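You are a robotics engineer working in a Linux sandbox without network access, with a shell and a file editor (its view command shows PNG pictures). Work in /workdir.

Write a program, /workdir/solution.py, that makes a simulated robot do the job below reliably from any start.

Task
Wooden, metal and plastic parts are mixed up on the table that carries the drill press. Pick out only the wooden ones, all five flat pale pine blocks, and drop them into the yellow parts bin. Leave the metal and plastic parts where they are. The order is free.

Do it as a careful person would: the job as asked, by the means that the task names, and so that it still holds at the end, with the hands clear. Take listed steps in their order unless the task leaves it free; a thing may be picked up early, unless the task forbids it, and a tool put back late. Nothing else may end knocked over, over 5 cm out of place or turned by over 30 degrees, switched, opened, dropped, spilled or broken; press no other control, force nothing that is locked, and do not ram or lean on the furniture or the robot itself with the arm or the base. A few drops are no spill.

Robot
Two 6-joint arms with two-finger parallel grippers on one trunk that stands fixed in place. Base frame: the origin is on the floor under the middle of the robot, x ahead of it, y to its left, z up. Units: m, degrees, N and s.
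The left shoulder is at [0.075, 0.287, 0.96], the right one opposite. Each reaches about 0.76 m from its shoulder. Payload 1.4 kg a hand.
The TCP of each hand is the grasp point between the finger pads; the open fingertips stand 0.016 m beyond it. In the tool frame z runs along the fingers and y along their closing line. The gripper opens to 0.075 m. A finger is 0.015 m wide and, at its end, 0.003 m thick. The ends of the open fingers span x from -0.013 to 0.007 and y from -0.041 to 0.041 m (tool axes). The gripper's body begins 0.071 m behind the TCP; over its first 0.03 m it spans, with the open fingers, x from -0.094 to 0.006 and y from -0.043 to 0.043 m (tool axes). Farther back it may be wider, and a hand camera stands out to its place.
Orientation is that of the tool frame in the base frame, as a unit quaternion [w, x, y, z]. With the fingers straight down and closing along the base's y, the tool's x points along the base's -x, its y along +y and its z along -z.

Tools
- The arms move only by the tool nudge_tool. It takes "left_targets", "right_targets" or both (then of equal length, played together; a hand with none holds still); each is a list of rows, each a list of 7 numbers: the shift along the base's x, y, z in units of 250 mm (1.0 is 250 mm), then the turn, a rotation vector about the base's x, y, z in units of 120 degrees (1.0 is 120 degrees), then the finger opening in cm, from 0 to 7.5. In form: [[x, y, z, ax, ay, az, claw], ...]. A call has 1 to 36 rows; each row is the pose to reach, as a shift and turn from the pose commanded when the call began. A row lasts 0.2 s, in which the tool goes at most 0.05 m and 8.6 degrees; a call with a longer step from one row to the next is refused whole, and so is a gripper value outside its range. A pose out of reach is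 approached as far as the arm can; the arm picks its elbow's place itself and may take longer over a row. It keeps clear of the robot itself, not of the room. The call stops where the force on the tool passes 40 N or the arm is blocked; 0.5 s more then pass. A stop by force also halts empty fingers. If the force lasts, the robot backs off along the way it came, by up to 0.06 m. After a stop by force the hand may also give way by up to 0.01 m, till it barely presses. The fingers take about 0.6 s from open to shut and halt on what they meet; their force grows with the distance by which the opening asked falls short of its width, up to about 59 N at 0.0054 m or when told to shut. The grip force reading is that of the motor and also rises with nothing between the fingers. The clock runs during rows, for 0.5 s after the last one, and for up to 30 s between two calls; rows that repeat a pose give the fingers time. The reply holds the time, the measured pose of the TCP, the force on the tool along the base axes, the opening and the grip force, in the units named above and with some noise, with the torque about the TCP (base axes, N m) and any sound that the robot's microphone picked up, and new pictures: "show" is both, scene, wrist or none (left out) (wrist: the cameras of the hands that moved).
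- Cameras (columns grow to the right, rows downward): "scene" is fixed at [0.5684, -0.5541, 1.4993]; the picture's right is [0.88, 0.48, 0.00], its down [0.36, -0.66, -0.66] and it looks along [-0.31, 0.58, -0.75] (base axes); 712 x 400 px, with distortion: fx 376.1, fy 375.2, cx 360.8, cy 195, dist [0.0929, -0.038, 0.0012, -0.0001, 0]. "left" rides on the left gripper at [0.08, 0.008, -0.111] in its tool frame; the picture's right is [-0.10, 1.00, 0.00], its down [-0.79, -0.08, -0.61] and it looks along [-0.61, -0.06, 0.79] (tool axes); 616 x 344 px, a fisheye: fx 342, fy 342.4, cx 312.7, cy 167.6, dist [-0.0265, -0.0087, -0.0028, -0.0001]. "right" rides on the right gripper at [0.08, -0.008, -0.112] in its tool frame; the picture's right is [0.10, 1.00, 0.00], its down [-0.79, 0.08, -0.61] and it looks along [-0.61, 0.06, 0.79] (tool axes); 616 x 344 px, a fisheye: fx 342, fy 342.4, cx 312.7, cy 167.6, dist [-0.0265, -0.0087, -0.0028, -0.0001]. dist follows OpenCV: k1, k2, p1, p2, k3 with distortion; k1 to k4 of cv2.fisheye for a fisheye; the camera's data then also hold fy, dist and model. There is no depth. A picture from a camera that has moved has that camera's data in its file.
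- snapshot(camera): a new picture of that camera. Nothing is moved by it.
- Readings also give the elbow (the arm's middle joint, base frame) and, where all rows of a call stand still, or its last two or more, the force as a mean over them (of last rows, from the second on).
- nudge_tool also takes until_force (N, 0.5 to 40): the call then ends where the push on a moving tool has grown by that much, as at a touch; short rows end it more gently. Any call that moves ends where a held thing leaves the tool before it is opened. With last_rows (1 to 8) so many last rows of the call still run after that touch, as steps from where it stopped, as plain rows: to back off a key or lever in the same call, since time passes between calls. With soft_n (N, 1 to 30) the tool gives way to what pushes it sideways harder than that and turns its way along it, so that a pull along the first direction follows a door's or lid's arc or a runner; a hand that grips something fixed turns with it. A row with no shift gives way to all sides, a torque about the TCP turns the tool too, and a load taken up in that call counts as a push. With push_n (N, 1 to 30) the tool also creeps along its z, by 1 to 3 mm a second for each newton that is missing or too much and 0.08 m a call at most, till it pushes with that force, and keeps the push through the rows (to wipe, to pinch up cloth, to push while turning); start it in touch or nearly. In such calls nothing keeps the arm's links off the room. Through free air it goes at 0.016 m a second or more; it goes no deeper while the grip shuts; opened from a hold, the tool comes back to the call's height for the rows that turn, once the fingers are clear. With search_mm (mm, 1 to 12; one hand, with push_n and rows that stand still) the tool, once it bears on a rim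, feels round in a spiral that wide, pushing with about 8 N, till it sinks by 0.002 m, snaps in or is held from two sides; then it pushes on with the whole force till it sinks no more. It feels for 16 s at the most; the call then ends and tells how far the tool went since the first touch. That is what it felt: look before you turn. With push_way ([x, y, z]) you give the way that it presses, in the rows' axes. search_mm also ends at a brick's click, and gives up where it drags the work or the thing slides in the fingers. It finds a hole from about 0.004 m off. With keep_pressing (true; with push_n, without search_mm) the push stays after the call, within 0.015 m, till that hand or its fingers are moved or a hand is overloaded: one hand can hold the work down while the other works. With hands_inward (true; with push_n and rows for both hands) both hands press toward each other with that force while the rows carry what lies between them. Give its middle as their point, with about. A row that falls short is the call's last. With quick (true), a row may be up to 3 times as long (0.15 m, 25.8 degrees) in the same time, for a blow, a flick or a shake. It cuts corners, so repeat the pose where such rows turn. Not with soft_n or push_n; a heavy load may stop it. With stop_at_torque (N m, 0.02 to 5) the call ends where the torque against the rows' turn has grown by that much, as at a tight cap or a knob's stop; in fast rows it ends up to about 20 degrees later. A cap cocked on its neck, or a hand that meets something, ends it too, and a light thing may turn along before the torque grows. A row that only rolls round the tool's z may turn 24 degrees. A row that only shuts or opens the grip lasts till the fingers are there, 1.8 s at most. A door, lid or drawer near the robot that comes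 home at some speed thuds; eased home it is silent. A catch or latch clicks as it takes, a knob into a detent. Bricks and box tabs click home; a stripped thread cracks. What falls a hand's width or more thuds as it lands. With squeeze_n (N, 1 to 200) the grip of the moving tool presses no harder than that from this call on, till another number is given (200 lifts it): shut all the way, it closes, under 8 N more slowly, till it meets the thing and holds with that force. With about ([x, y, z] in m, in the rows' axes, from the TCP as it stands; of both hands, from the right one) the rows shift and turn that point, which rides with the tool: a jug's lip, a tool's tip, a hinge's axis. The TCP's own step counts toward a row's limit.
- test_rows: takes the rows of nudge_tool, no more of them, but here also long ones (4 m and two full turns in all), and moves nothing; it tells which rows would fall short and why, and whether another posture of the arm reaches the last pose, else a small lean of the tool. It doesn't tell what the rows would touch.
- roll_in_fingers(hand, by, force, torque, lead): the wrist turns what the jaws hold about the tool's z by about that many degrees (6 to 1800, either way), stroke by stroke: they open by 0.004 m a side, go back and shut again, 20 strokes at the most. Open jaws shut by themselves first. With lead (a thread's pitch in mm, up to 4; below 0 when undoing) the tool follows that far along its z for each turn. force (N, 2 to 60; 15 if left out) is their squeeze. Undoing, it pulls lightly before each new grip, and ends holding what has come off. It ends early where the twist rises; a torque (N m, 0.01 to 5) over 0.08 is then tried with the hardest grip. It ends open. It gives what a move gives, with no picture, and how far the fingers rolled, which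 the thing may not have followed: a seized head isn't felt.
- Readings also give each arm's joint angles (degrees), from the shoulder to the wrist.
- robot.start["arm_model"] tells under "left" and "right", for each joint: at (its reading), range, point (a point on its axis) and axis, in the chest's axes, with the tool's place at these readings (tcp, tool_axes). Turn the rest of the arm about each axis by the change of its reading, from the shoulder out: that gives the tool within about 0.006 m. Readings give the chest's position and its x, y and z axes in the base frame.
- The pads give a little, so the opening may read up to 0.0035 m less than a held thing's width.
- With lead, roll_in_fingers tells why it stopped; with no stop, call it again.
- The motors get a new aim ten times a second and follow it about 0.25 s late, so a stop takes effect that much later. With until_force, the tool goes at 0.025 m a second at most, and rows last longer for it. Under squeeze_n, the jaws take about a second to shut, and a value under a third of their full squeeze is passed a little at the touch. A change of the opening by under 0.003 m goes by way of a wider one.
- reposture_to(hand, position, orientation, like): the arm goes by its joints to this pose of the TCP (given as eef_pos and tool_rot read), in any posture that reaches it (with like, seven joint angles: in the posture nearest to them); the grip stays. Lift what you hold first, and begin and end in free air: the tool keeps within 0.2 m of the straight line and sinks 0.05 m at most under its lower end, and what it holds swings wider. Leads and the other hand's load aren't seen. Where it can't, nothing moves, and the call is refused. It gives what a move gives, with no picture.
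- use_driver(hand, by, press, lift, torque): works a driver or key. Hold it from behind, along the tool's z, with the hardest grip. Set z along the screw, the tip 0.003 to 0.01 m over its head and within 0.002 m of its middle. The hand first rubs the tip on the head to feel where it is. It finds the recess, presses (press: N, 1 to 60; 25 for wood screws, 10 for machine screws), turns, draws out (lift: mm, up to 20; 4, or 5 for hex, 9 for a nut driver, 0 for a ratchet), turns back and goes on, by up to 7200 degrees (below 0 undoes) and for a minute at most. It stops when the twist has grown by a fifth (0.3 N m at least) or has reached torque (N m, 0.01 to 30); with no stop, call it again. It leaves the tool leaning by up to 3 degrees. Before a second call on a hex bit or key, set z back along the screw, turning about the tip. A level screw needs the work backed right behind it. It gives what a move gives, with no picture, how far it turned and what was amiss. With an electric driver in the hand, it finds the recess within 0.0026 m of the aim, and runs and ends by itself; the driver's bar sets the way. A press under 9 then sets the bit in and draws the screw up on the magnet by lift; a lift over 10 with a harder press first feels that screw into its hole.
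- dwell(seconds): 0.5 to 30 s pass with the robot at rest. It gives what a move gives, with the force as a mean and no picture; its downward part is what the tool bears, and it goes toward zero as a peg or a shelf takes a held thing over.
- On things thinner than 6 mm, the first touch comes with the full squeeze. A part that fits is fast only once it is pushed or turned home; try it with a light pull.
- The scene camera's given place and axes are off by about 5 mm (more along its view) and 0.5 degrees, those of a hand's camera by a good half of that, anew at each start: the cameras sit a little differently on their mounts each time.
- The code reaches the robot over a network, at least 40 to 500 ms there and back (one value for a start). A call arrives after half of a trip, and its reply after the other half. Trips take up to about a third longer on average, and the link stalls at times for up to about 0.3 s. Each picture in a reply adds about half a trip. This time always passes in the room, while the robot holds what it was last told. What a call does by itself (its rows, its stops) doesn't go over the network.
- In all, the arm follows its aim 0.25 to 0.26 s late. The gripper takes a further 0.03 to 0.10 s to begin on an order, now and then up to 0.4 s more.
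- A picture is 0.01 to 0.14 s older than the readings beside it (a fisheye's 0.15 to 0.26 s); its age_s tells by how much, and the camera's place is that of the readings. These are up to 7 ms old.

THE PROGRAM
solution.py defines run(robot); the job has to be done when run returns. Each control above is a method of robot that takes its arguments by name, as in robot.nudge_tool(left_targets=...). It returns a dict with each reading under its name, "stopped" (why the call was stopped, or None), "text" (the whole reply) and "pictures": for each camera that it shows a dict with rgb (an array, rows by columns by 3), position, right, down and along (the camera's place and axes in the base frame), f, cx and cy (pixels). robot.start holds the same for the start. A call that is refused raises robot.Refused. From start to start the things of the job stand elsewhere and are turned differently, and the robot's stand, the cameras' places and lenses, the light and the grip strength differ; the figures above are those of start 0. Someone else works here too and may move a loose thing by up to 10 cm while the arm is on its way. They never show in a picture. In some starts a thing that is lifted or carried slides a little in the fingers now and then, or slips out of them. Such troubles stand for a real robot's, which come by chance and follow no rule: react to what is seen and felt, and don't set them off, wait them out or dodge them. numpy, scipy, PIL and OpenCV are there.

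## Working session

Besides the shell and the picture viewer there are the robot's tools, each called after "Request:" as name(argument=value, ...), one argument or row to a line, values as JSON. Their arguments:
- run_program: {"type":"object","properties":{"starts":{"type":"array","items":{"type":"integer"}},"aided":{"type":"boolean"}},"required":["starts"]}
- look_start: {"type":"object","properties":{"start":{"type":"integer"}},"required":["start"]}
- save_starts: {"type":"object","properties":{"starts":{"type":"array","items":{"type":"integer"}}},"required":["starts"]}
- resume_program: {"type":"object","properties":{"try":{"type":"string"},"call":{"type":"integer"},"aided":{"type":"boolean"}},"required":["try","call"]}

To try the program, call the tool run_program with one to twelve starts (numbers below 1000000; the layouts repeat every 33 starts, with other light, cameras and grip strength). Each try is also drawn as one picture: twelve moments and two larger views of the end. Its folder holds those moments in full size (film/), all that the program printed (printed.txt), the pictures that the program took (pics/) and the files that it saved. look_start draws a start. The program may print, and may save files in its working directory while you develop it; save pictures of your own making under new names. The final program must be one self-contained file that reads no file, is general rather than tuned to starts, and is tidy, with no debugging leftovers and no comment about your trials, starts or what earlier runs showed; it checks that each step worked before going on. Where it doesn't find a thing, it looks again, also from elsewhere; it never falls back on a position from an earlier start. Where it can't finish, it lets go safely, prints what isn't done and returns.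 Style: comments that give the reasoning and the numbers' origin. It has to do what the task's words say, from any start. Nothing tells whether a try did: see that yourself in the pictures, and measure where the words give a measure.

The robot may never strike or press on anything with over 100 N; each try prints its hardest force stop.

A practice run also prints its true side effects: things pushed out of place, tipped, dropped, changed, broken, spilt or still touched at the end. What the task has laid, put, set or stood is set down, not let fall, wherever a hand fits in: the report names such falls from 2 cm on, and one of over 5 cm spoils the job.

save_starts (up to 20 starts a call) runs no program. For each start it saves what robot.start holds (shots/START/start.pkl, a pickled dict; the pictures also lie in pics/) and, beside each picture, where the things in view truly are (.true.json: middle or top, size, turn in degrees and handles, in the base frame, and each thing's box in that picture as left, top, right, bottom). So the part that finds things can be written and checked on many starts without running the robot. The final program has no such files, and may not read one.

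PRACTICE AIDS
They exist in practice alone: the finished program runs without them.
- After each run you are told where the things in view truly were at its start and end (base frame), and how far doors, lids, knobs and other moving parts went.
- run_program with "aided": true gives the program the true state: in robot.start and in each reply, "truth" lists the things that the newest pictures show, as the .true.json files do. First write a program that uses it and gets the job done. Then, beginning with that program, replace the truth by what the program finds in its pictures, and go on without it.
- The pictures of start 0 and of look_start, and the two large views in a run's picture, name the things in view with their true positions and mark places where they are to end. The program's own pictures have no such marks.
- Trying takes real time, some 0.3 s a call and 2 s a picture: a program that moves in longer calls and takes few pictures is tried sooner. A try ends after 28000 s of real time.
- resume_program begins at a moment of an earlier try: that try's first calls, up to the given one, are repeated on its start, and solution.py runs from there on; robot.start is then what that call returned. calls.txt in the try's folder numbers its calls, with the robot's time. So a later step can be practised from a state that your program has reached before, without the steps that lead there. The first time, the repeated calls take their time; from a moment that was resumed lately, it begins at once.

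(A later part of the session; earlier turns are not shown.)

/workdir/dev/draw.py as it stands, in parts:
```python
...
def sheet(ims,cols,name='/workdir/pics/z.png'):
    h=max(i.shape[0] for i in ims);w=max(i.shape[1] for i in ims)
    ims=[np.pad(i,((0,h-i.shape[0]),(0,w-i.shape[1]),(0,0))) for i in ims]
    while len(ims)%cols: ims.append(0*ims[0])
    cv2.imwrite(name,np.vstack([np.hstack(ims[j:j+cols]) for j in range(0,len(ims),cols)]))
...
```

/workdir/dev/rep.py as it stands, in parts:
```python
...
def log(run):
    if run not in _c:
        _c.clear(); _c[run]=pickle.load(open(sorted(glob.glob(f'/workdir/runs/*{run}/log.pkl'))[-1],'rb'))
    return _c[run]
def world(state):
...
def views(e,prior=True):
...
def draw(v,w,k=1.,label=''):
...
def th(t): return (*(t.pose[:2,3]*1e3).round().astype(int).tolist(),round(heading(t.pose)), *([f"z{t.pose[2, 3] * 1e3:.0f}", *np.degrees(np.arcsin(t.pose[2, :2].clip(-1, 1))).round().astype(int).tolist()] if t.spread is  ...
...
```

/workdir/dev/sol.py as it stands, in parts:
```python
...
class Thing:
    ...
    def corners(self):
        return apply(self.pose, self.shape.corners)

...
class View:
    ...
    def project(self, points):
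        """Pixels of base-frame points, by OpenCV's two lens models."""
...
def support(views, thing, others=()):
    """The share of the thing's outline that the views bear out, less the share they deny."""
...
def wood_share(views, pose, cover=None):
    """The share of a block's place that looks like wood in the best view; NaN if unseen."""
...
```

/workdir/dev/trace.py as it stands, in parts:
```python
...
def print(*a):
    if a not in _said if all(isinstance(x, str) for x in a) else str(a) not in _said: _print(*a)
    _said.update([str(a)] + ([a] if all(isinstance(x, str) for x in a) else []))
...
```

```bash
cd /workdir/dev; export OPENBLAS_NUM_THREADS=1; cat t_plan.py | head -60; cat > /tmp/d.py <<'E'
from rep import *
ims=[]
for run,k in (('t15',6),('t15',7),('t15',22),('t6',8)):
    e=log(run)[k]; w=world(e['after']); V=views(e,False)
    print(run,k,[(th(b),round(support(V,b,w.things),2),round(support(V,b,[w.bin]),2),round(wood_share(V,b.pose,w.bin),2)) for b in w.seen])
    im=draw(V[0],w,1.5,f'{run}:{k}')
    for b in w.seen:
        q=V[0].project(b.corners())*1.5
        cv2.polylines(im,[cv2.convexHull(q.astype(np.int32))],True,(255,0,0),1)
    ims.append(im)
sheet(ims,2)
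E
cp /tmp/d.py d1.py; python d1.py
```

```text
"""Kinematic dry run on the true layouts: no pictures, perfect tracking."""
from common import load,things,SHOTS,readpose,BIT
from sol import *
import sys,time,copy
class Fake:
    class Refused(Exception): pass
    def __init__(s,start): s.start=start; s.r={k:v for k,v in start.items() if k!='pictures'}; s.r['stopped']=None; s.n=0; s.grip=False
    def nudge_tool(s,**k):
        s.n+=1
        for h in('left','right'):
            if h+'_targets' in k:
                R=np.array(k[h+'_targets']);P=readpose(s.r,h)
                Q=[P]+[moved(P,r[:6]*np.repeat([.25,120],3)) for r in R]
                for a,b in zip(Q,Q[1:]):
                    d=difference(b,a); assert length(d[:3])<.05 and length(d[3:])<8.6,d
                s.r=dict(s.r);s.r[h+'_eef_pos']=Q[-1][:3,3];s.r[h+'_tool_rot']=np.roll(Rotation.from_matrix(Q[-1][:3,:3]).as_quat(),1)
                s.r[h+'_width']=max(R[-1,6]/100,.06*s.grip)
        return s.r
def setup(i):
    s,tr=load(i);th=things(tr);rb=Fake(s);j=Job(rb);w=j.place
    b=[t for t in th if t['name']=='parts bin'][0];bit=BIT[i%33]
    w.table=.7;w.bin=Thing(BIN,shift(*b['centre'])@turn(z=b['yaw']-90),spreads());w.press=Thing(PRESS_BASE,shift(bit[0],bit[1]+.114,.715)@turn(z=90),spreads())
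    w.blocks=[Thing(BLOCK,shift(*t['centre'][:2],.7095)@turn(z=t['yaw']),ON_TABLE) for t in th if t['name']=='pine blank']
    w.parts=[(shift(*t['centre'])@turn(z=t['yaw']),np.array(t['size'])+[.004,.004,0]) for t in th if t['name'] not in('pine blank','parts bin')]
    w.ground=np.vstack([t.corners()[:,:2] for t in w.things])
    return rb,j,w
def one(i):
    rb,j,w=setup(i);out=[f'{i}:']
    Arm.press=lambda a:None;j.get_bearings=lambda:None; j.look=lambda arm:setattr(w,"seen",list(w.blocks));j.filler=j.arms[0];w.lies_in_bin=lambda *a:True
    def wrap(n):
        old=getattr(j,n,Arm.let_go)
        def new(arm,*a):
            if n in('pick','slide'): rb.grip=n=='pick'
            if n=='pick':
                c,g=j.plan[arm].grip(a[0].pose,a[0])[:2];out.append(f"{arm.side[0].upper()}{c:.1f}/{tool_numbers(g)[5]:.0f}{'*'*int(abs(tool_numbers(g)[4])>1)}")
            if n=='slide':
                c,p,way=j.plan[arm].slide(a[0],j.grip_cost);out.append(f"SLIDE{arm.side[0]}{(a[0].pose[:2,3]*100).round().astype(int)}{(way*1e3).round().astype(int)}/{tool_numbers(p)[5]:.0f}")
            if n=='let_go':
                B=arm.pose@arm.held
                if w.bin.depth(np.r_[B[:2,3],.745])>0: out.append(f"(x{w.bin.local(B[:3,3])[0]*1e3:.0f} z{(B[2,3]-.7165)*1e3:.0f} p{tool_numbers(arm.pose)[5]:.0f})")
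                else: out.append(f"->{(B[:2,3]*100).round().astype(int)}")
            return old(arm,*a)
        setattr(j,n,new)
    for n in('pick','slide','let_go'): wrap(n)
    for a in j.arms: a.let_go=lambda away,a=a:j.let_go(a,away)
    for p in j.plan.values():
        def path(goal,p=p,old=p.path):
            try: return old(goal)
            except Setback:
                out.append(f"NOPATH {p.arm.side} {(tool_numbers(p.arm.pose)*[1e3,1e3,1e3,1,1,1]).round()} {(tool_numbers(goal)*[1e3,1e3,1e3,1,1,1]).round()}");raise
        p.path=path
    import io,contextlib;f=io.StringIO();t=time.time()
    with contextlib.redirect_stdout(f):
        try: j.work();j.withdraw();print(j.report())
        except Exception as e:
            import traceback;print(traceback.format_exc()[-400:])
    return ' '.join(o for i,o in enumerate(out) if not(o[:3]=='NOP' and out[i-1][:3]=='NOP'))[:420]+f' calls {rb.n} {time.time()-t:.0f}s '+' | '.join(dict.fromkeys(f.getvalue().split('\n')))
if __name__=='__main__':
    from multiprocessing import Pool
    cv2.setNumThreads(1)
t15 6 [((404, 46, 2), np.float64(0.7), np.float64(0.7), np.float64(1.0)), ((447, -83, 86), np.float64(0.65), np.float64(0.65), np.float64(1.0)), ((399, -246, 8), np.float64(0.63), np.float64(0.63), np.float64(1.0)), ((530, 90, 7), np.float64(0.75), np.float64(0.57), np.float64(1.0)), ((620, 141, 98), np.float64(0.13), np.float64(0.18), nan)]
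t15 7 [((405, 46, 2), np.float64(0.77), np.float64(0.77), np.float64(1.0)), ((447, -82, 86), np.float64(0.65), np.float64(0.65), np.float64(1.0)), ((533, 91, 7), np.float64(0.6), np.float64(0.57), np.float64(1.0)), ((620, 140, 98), np.float64(0.13), np.float64(0.08), nan), ((573, -116, 68), np.float64(0.17), np.float64(0.17), nan)]
t15 22 [((570, -115, 69), np.float64(0.63), np.float64(0.57), np.float64(1.0)), ((474, -64, -1), np.float64(0.58), np.float64(0.57), np.float64(1.0)), ((529, 89, 7), np.float64(0.75), np.float64(0.98), np.float64(1.0)), ((611, 136, 23), np.float64(0.2), np.float64(0.27), np.float64(1.0))]
t6 8 [((475, -242, 22), np.float64(0.93), np.float64(0.93), nan), ((355, -128, 86), np.float64(0.38), np.float64(0.38), np.float64(1.0)), ((490, 0, -176), np.float64(0.28), np.float64(0.2), np.float64(1.0)), ((449, -10, 4), np.float64(0.35), np.float64(0.35), np.float64(1.0))]
```

View /workdir/pics/z.png

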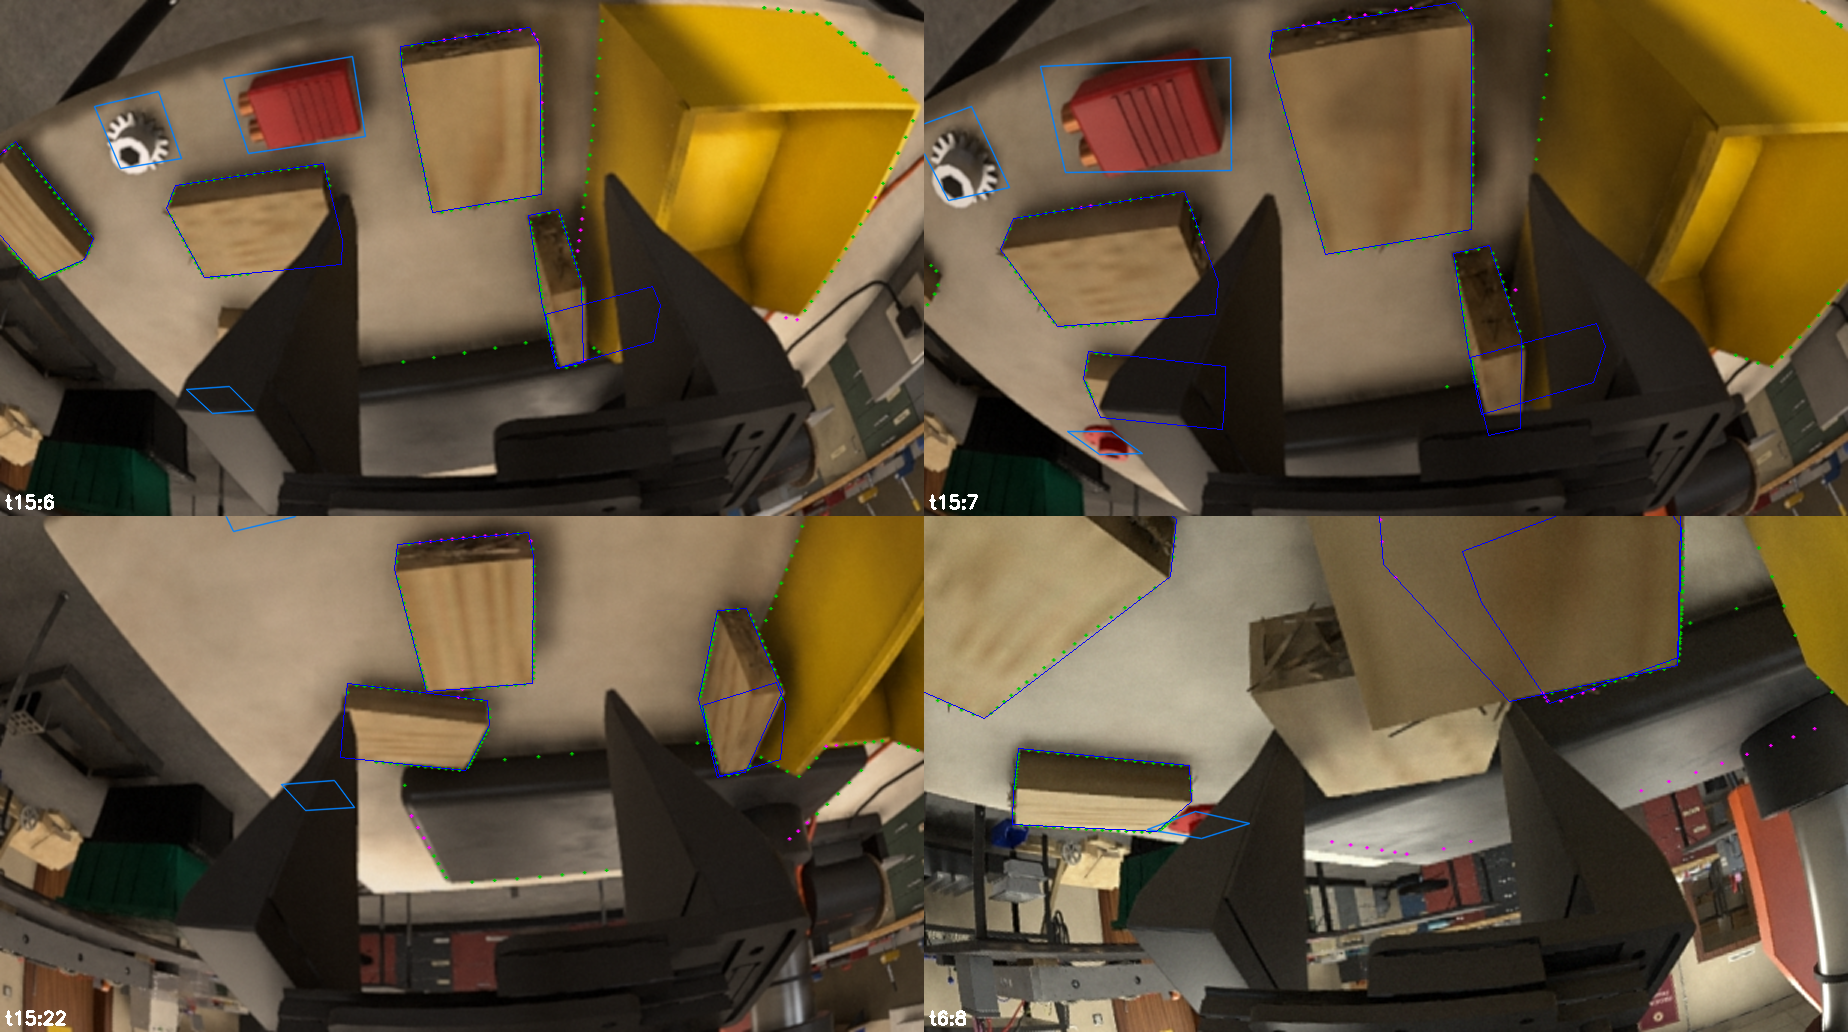

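```bash
cd /workdir && wc -l src/*.py && cat src/a_base.py src/b_view.py
```

```text
  212 src/a_base.py
  246 src/b_view.py
  347 src/c_world.py
  357 src/d_arm.py
  224 src/e_plan.py
  346 src/f_job.py
 1732 total
"""Put the five pine blocks on the drill press's table into the yellow parts bin.

Seeing: blocks, bin and press base are solids of known size. Each is first
found as a rectangle in a view from above, and then its outline is fitted to
the edges in the pictures. The same fit corrects the pose of the hand that took
the picture, which the motors' readings give only to some degrees.

Moving: every pose and path is checked with a model of the whole hand and wrist
against what has been seen, above all the press's overhanging table.

The job: the arm nearer the bin fills it. A block beyond that arm's reach is
first brought closer by the other arm, and one that leaves no room for the open
fingers is first slid clear. The last look before a grip or a release is taken
from right above the place, so things may move in the meantime.

Units are metres, degrees and newtons; a pose is a 4 x 4 matrix.
"""
import itertools

import cv2
import numpy as np
from scipy.ndimage import map_coordinates, maximum_filter
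from scipy.spatial import ConvexHull
from scipy.spatial.transform import Rotation

BLOCK_COUNT = 5
BLOCK_SIZE = np.array([0.090, 0.060, 0.019])
BIN_SIZE = np.array([0.220, 0.140, 0.090])
PRESS_BASE_SIZE = np.array([0.420, 0.228, 0.030])
FULL_OPENING = 0.075


# ------------------------------------------------------------------- geometry

def shift(x=0.0, y=0.0, z=0.0):
    pose = np.eye(4)
    pose[:3, 3] = x, y, z
    return pose


def turn(x=0.0, y=0.0, z=0.0):
    """The pose that turns by this rotation vector."""
    pose = np.eye(4)
    pose[:3, :3] = cv2.Rodrigues(np.radians([x, y, z], dtype=float))[0]
    return pose


def apply(pose, points):
    """Points of a pose's own frame in the outer frame; takes stacks of poses too."""
    return points @ np.swapaxes(pose[..., :3, :3], -1, -2) + pose[..., None, :3, 3]


def difference(pose, other):
    """Shift and rotation vector, in base axes, that lead from other to pose."""
    rotation = Rotation.from_matrix(pose[:3, :3] @ other[:3, :3].T)
    return np.r_[pose[:3, 3] - other[:3, 3], rotation.as_rotvec(degrees=True)]


def moved(pose, step):
    """The pose after such a shift and turn about its own origin."""
    result = turn(*step[3:]) @ pose
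    result[:3, 3] = pose[:3, 3] + step[:3]
    return result


def raised(poses, by):
    poses = poses.copy()
    poses[..., 2, 3] += by
    return poses


def length(vectors):
    return np.linalg.norm(vectors, axis=-1)


def unit(vectors):
    return vectors / (length(vectors)[..., None] + 1e-12)


def apart(pose, other):
    """Level distance of two poses."""
    return length(pose[..., :2, 3] - other[..., :2, 3])


def near(pose, other, distance, angle):
    change = difference(pose, other)
    return length(change[:3]) < distance and length(change[3:]) < angle


def heading(pose):
    return np.degrees(np.arctan2(pose[1, 0], pose[0, 0]))


def box_corners(size):
    return np.array(list(itertools.product((-0.5, 0.5), repeat=3))) * size


def prism(profile, *sides):
    """Corners of a solid that has this profile in x and z between two values of y."""
    return np.array([[x, y, z] for x, z in profile for y in sides])


class Shape:
    """A convex solid about its middle, with sample points along its edges.

    cue names the image in which the solid stands out from its background, and
    contrast is the least step in that image that counts as its edge.
    """

    def __init__(self, corners, spacing, cue, contrast):
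        self.corners, self.cue, self.contrast = corners, cue, contrast
        self.size = np.ptp(corners, axis=0)
        hull = ConvexHull(corners)
        self.faces = np.unique(hull.equations.round(6), axis=0)
        samples = []
        for i, neighbours in enumerate(hull.neighbors):
            for j in neighbours[neighbours > i]:
                normals = hull.equations[[i, j], :3]
                if normals[0] @ normals[1] < 0.999:
                    a, b = corners[np.intersect1d(hull.simplices[i], hull.simplices[j])]
                    count = max(1, int(length(b - a) / spacing) - 1)
                    samples += [(point, unit(b - a), normals)
                                for point in np.linspace(a, b, count + 2)[1:-1]]
        self.points, self.tangents, self.normals = map(np.array, zip(*samples))

    def outline(self, eye):
        """Points of the silhouette seen from eye, their edges' directions and ways out."""
        facing = np.einsum("nkj,nj->nk", self.normals, eye - self.points) > 0
        rim = facing[:, 0] != facing[:, 1]
        return self.points[rim], self.tangents[rim], self.normals[rim].sum(axis=1)

    def crossed(self, eye, points):
        """Whether the lines from eye to the points pass through the solid."""
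        start = self.faces[:, :3] @ eye + self.faces[:, 3]
        rate = (points - eye) @ self.faces[:, :3].T + 1e-12
        enter = np.where(rate < 0, -start / rate, 0).max(axis=1)
        leave = np.where(rate > 0, -start / rate, 1).min(axis=1)
        return enter < np.minimum(leave, 1)


class Hollow(Shape):
    """A shape built of convex pieces. Only its silhouette differs from that of their hull."""

    def __init__(self, pieces, *details):
        super().__init__(np.vstack(pieces), *details)
        self.pieces = [Shape(corners, *details) for corners in pieces]

    def outline(self, eye):
        points, tangents, ways_out = map(np.vstack, zip(*(p.outline(eye) for p in self.pieces)))
        background = eye + 9 * (points + 0.001 * ways_out - eye)
        rim = ~np.any([piece.crossed(eye, background) for piece in self.pieces], axis=0)
        return points[rim], tangents[rim], ways_out[rim]


class FingerOutline:
    """The edges of the wide open fingers that their own camera sees (tool frame)."""
    cue, contrast = "dark", 0.15
    # Measured on the gripper; y counts from the pad's face.
    EDGES = ([[0.007, 0.0026, 0.012], [0.007, 0.0062, -0.008]],
             [[0.007, 0.0080, -0.015], [0.007, 0.0201, -0.044]],
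             [[-0.006, 0.0004, 0.015], [-0.018, 0.0010, 0.005]],
             [[-0.021, 0.0011, 0.002], [-0.046, 0.0030, -0.025]])

    def outline(self, _eye):
        samples = []
        for side, (a, b) in itertools.product((-1, 1), np.array(self.EDGES)):
            way_out = np.array([0, side * np.sign(a[0]), 0])
            a, b = (np.array([a, b]) + [0, FULL_OPENING / 2, 0]) * [1, side, 1]
            samples += [(point, unit(b - a), way_out) for point in np.linspace(a, b, 10)]
        return map(np.array, zip(*samples))


BLOCK = Shape(box_corners(BLOCK_SIZE), 0.005, "wood", 0.07)
# The bin: two sides, the closed end, and a tray that ends in the low slanted lip at +x.
BIN_TRAY = [(-0.11, 0.004), (-0.11, -0.045), (0.088, -0.045), (0.111, 0.004)]
BIN_SIDE = BIN_TRAY[1:] + [(0.068, 0.044), (-0.11, 0.044)]
BIN_END = [(-0.11, -0.045), (-0.107, -0.045), (-0.107, 0.044), (-0.11, 0.044)]
BIN = Hollow([prism(BIN_SIDE, -0.07, -0.067), prism(BIN_SIDE, 0.067, 0.07),
              prism(BIN_END, -0.067, 0.067), prism(BIN_TRAY, -0.067, 0.067)], 0.010, "yellow", 0.25)
PRESS_BASE = Shape(box_corners(PRESS_BASE_SIZE), 0.025, "dark", 0.25)


class Thing:
    """A shape at a pose. A fit holds it near its prior pose by the six spreads."""

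    def __init__(self, shape, pose, spread, prior=None):
        self.shape, self.pose, self.spread = shape, pose, spread
        self.prior = pose if prior is None else prior

    def local(self, points):
        return (points - self.pose[:3, 3]) @ self.pose[:3, :3]

    def crossed(self, eye, points):
        return self.shape.crossed(self.local(eye), self.local(points))

    def corners(self):
        return apply(self.pose, self.shape.corners)

    def depth(self, points):
        """How far inside the thing the points lie; below zero, outside."""
        faces = self.shape.faces
        return -(self.local(points) @ faces[:, :3].T + faces[:, 3]).max(axis=-1)


def spreads(level=1e-5, height=1e-5, tilt=1e-3, yaw=1e-3):
    """Standard deviations of a pose, in the order of difference(); fixed by default."""
    return np.array([level, level, height, tilt, tilt, yaw])


ON_TABLE = spreads(level=0.05, yaw=30)
TUMBLED = spreads(0.02, 0.005, 15, 15)
SCENE_CAMERA = spreads(0.008, 0.012, 0.5, 0.5)


# ------------------------------------------------------------------- pictures

# Hull of one finger (tool frame, y from the pad's face), to mask it in pictures.
FINGER_HULL = np.array([
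    [0.007, 0, 0.016], [0.007, 0.003, 0.016], [-0.005, 0, 0.016], [-0.019, 0, 0.005],
    [-0.070, 0.002, -0.045], [-0.070, 0.022, -0.050], [0.007, 0.0235, -0.053],
    [0.007, 0.0235, -0.068], [0.007, 0, -0.062]])
WORK_AREA = ((0.15, 0.86), (-0.5, 0.5))  # x and y; holds all that the arms can reach


def colour_ratios(rgb):
    """Logarithms of yellow to blue, red to green, and brightness.

    Shade hardly changes the two ratios. The offset calms them in dark pixels, and
    the gain undoes the cameras' fading of colours that come close to white.
    """
    offset = 6
    red, green, blue = cv2.split(cv2.GaussianBlur(rgb.astype(np.float32), (0, 0), 0.8) + offset)
    gain = np.interp(green - offset, [200, 240, 252, 255], [1, 1.25, 1.6, 2]).astype(np.float32)
    return (gain * np.log((red + green) / (2 * blue)), np.log(red / green),
            np.log((red + green + blue) / 3))


def table_tint(rgb):
    """The table's two colour ratios in this camera: it is the palest large surface."""
    yellow, red, light = colour_ratios(rgb)
    usable = rgb.max(axis=2) < 252
    pale = usable & (light > np.percentile(light[usable], 80))
    return np.percentile(yellow[pale], 30), np.percentile(red[pale], 30)


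class View:
    """One picture. Its camera sits at pose @ mount; pose is the hand's, if it has one."""

    def __init__(self, picture, tint, pose, spread, mount=np.eye(4), opening=None):
        self.lens, self.on_hand = picture, opening is not None
        self.pose, self.prior, self.spread, self.mount = pose, pose, spread, mount
        yellow, red, light = colour_ratios(picture["rgb"])
        yellow, red = yellow - tint[0], red - tint[1]
        # Over the table's, pine's yellow ratio is 0.2 to 0.4 and the bin's over 0.8;
        # the red ratio of either is under 0.3, and of the red parts over 0.7.
        self.is_red = red > 0.45
        self.is_yellow = (yellow > 0.7) & ~self.is_red
        painted = grown(self.is_red | (yellow > 0.85), 1)
        # In deep shade the table takes on the colour of what is near, so dark counts less.
        self.paleness = np.exp(np.minimum(light - np.percentile(light, 90), 0))
        self.cues = {"wood": np.where(painted, 0, np.clip(yellow * self.paleness ** 0.6, -0.05, 0.45)),
                     "yellow": np.where(self.is_red, 0.45, np.clip(yellow, 0.45, 1.1)),
                     "dark": -light}
        self.hidden = np.zeros(light.shape, bool) if opening is None else self.hand_mask(opening)

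    @property
    def eye(self):
        return (self.pose @ self.mount)[:3, 3]

    def project(self, points):
        """Pixels of base-frame points, by OpenCV's two lens models."""
        camera, lens, k = self.pose @ self.mount, self.lens, self.lens["dist"]
        x, y, z = np.moveaxis((points - camera[:3, 3]) @ camera[:3, :3], -1, 0)
        if lens["model"] == "fisheye":
            radius = np.hypot(x, y) + 1e-9
            angle = np.minimum(np.arctan2(radius, z), 1.45)  # beyond, the series folds back
            scale = angle * np.polyval([k[3], k[2], k[1], k[0], 1], angle ** 2) / radius
            u, v = x * scale, y * scale
        else:
            x, y = x / np.maximum(z, 0.01), y / np.maximum(z, 0.01)
            r2 = np.minimum(x * x + y * y, 1.6)  # likewise
            scale = np.polyval([k[4], k[1], k[0], 1], r2)
            u = x * scale + 2 * k[2] * x * y + k[3] * (r2 + 2 * x * x)
            v = y * scale + 2 * k[3] * x * y + k[2] * (r2 + 2 * y * y)
        return np.stack([lens["f"] * u + lens["cx"], lens["fy"] * v + lens["cy"]], axis=-1)

    def pixels_per_metre(self, point):
        return self.lens["f"] / length(point - self.eye)

    def silhouette(self, corners):
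        """Mask of a convex solid. The lens bends its edges, so they are drawn in pieces."""
        mask = np.zeros(self.is_red.shape, np.uint8)
        triangles = corners[ConvexHull(corners).simplices]
        borders = np.linspace(triangles, np.roll(triangles, -1, axis=1), 6, axis=2)
        for border in self.project(borders.reshape(len(triangles), -1, 3)):
            cv2.fillPoly(mask, [border.round().astype(np.int32)], 1)
        return mask > 0

    def hand_mask(self, opening):
        """The pixels that the camera's own fingers and their slides cover."""
        parts = [(FINGER_HULL + [0, opening / 2, 0]) * [1, side, 1] for side in (-1, 1)]
        parts.append(box_corners([0.1, 0.122, 0.022]) + [-0.043, 0, -0.072])
        return grown(np.any([self.silhouette(apply(self.pose, part)) for part in parts], axis=0), 5)

    def sample(self, image, pixels):
        """Values of an image at the pixels; NaN outside it or behind the hand."""
        image = np.where(self.hidden, np.nan, image)
        return map_coordinates(image, [pixels[..., 1], pixels[..., 0]], order=1, cval=np.nan)

    def from_above(self, image, grid, height, cover=None):
        """The image laid on a level plane; NaN also where the covering thing hides it."""
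        points = np.concatenate([grid, np.full(grid.shape[:2] + (1,), height)], axis=2)
        values = self.sample(image, self.project(points)).astype(np.float32)
        if cover is not None:
            values[cover.crossed(self.eye, points.reshape(-1, 3)).reshape(values.shape)] = np.nan
        return values

    def find_edges(self, thing, others, reach):
        """Search across the thing's outline, by reach to each side, for its edge.

        Gives the outline points in sight, the pixel normals there, the pixels of
        the edge (NaN where there is none) and the share of the outline in sight.
        """
        points, tangents, ways_out = thing.shape.outline(thing.local(self.eye))
        along, outside, points = (apply(thing.pose, points + 0.001 * way)
                                  for way in (tangents, ways_out, 0))
        pixels = self.project(points)
        normals = unit(self.project(along) - pixels)[:, ::-1] * [1, -1]
        normals *= np.sign(np.sum((self.project(outside) - pixels) * normals, axis=1))[:, None]

        span = int(max(3, reach * self.pixels_per_metre(points.mean(axis=0))))
        width = max(3, span // 5)
        offsets = np.arange(-span - width, span + width + 1)
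        profiles = self.sample(self.cues[thing.shape.cue],
                               pixels[:, None] + offsets[:, None] * normals[:, None])
        kernel = -np.sign(np.arange(-width, width + 1)) / width
        steps = np.lib.stride_tricks.sliding_window_view(profiles, len(kernel), axis=1) @ kernel
        in_sight = np.isfinite(steps[:, span - 1:span + 2]).all(axis=1)
        for other in others:
            if other is not thing:
                # In front of its own kind, a thing shows no edge either.
                beyond = 1.5 if other.shape is thing.shape else 1.0
                past = points + 3 * (outside - points)
                in_sight &= ~other.crossed(self.eye, self.eye + beyond * (past - self.eye))

        nearness = 1 - 0.4 * np.linspace(-1, 1, 2 * span + 1) ** 2
        best = np.clip(np.argmax(np.nan_to_num(steps) * nearness, axis=1), 1, 2 * span - 1)
        before, peak, after = (steps[np.arange(len(best)), best + i] for i in (-1, 0, 1))
        between = (after - before) / np.maximum(4 * peak - 2 * before - 2 * after, 1e-6)
        is_edge = (peak > thing.shape.contrast) & (np.abs(between) < 1.5)
        edges = pixels + np.where(is_edge, best - span + between, np.nan)[:, None] * normals
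        return points[in_sight], normals[in_sight], edges[in_sight], in_sight.mean()

    def misses(self, points, normals, edges):
        """By how many pixels the points lie outside the edges found for them."""
        return np.sum((self.project(points) - edges) * normals, axis=-1)


def grown(mask, pixels):
    disc = cv2.getStructuringElement(cv2.MORPH_ELLIPSE, (2 * pixels + 1,) * 2)
    return cv2.dilate(mask.astype(np.uint8), disc) > 0


def shrunk(mask, pixels):
    return ~grown(~mask, pixels)


def camera_pose(picture):
    pose = shift(*picture["position"])
    axes = np.column_stack([picture["right"], picture["down"], picture["along"]])
    pose[:3, :3] = Rotation.from_matrix(axes).as_matrix()
    return pose


def table_grid(cell, area=WORK_AREA):
    return np.stack(np.meshgrid(*(np.arange(*ends, cell) for ends in area), indexing="ij"), axis=2)


def find_rectangles(views, shape, table, cell, cover=None, yaws=np.arange(0, 180, 7.5)):
    """Likely poses of a shape that stands on the table, with scores up to 1, best first.

    A place is inside its footprint only if the picture shows the shape's colour
    both at the table's height and at the top's, which takes out the side faces.
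    The score counts the steps in colour along the footprint's border.
    """
    grid = table_grid(cell)
    half = shape.size[:2] / 2
    border = [(np.roll([side * half[axis], t * half[1 - axis]], axis), np.roll([side, 0], axis))
              for axis in (0, 1) for side in (-1, 1)
              for t in np.linspace(-0.75, 0.75, 4 + 2 * axis)]
    pairs = np.array([[point - 2 * cell * out, point + 2 * cell * out] for point, out in border])
    pad = int(length(half) / cell) + 4
    rows, columns = grid.shape[:2]
    scores = np.zeros((len(yaws), rows, columns), np.float32)
    for view in views:
        foot, top = (view.from_above(view.cues[shape.cue], grid, height, cover)
                     for height in (table, table + shape.size[2]))
        footprint = np.pad(np.fmin(foot, top) / (2 * shape.contrast), pad, constant_values=np.nan)
        for score, yaw in zip(scores, yaws):
            cells = (pairs @ turn(z=yaw)[:2, :2].T / cell).round().astype(int) + pad
            for pair in cells:
                inner, outer = (footprint[i:i + rows, j:j + columns] for i, j in pair)
                score += np.clip(cv2.patchNaNs(inner - outer, 0), -0.3, 1)
    best = cv2.GaussianBlur(scores.max(axis=0), (0, 0), 0.7) / (len(pairs) * len(views))
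    peaks = np.argwhere((best == maximum_filter(best, 7)) & (best > 0.15))
    found = [(best[i, j], shift(*grid[i, j], table + shape.size[2] / 2)
              @ turn(z=yaws[scores[:, i, j].argmax()])) for i, j in peaks]
    return sorted(found, key=lambda item: -item[0])


def fit(views, things, reach, move_views=False, others=()):
    """Move the things, and the cameras if asked, till the outlines lie on the edges.

    Gauss-Newton steps, while the search narrows from reach to 2 mm. Edges far
    off count little. The others stay put and only hide what is behind them.
    """
    bodies = list(things) + (list(views) if move_views else [])
    slots = {body: slice(6 * i, 6 * i + 6) for i, body in enumerate(bodies)}
    firmness = np.concatenate([body.spread for body in bodies]) ** -2.0
    for narrowed in np.geomspace(reach, 0.002, 6):
        found = []
        for view, thing in itertools.product(views, things):
            *measured, _ = view.find_edges(thing, [*things, *others], narrowed)
            points, normals, edges = (a[np.isfinite(measured[2][:, 0])] for a in measured)
            found.append((view, thing, points, normals, edges))
        local = [thing.local(points) for _, thing, points, _, _ in found]
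        for _ in range(3):
            hessian = np.diag(firmness)
            slope = firmness * np.concatenate([difference(b.pose, b.prior) for b in bodies])
            for (view, thing, _, normals, edges), points in zip(found, local):
                points = apply(thing.pose, points)
                miss = view.misses(points, normals, edges)
                rate = (view.misses(points + 1e-5 * np.eye(3)[:, None], normals, edges) - miss).T / 1e-5
                jacobian = np.zeros((len(points), len(slope)))
                for body, sign in ((thing, 1), (view, -1)):
                    if body in slots:
                        lever = np.radians(np.cross(points - body.pose[:3, 3], rate))
                        jacobian[:, slots[body]] = sign * np.c_[rate, lever]
                # Neighbouring points err alike, so each is trusted to a few pixels only.
                noise = np.maximum(1.5, 0.4 * narrowed * view.pixels_per_metre(points))
                weight = 0.5 / (noise ** 2 + miss ** 2)
                hessian += jacobian.T @ (weight[:, None] * jacobian)
                slope += jacobian.T @ (weight * miss)
            step = -np.linalg.solve(hessian, slope)
            for body in bodies:
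                body.pose = moved(body.pose, step[slots[body]])


def support(views, thing, others=()):
    """The share of the thing's outline that the views bear out, less the share they deny."""
    total = 0.0
    for view in views:
        points, normals, edges, in_sight = view.find_edges(thing, others, 0.004)
        if len(points):
            slack = np.maximum(1.5, 0.0025 * view.pixels_per_metre(points))
            borne_out = np.mean(np.abs(view.misses(points, normals, edges)) < slack)
            total += in_sight * max(0, 2 * borne_out - 1)
    return total
```

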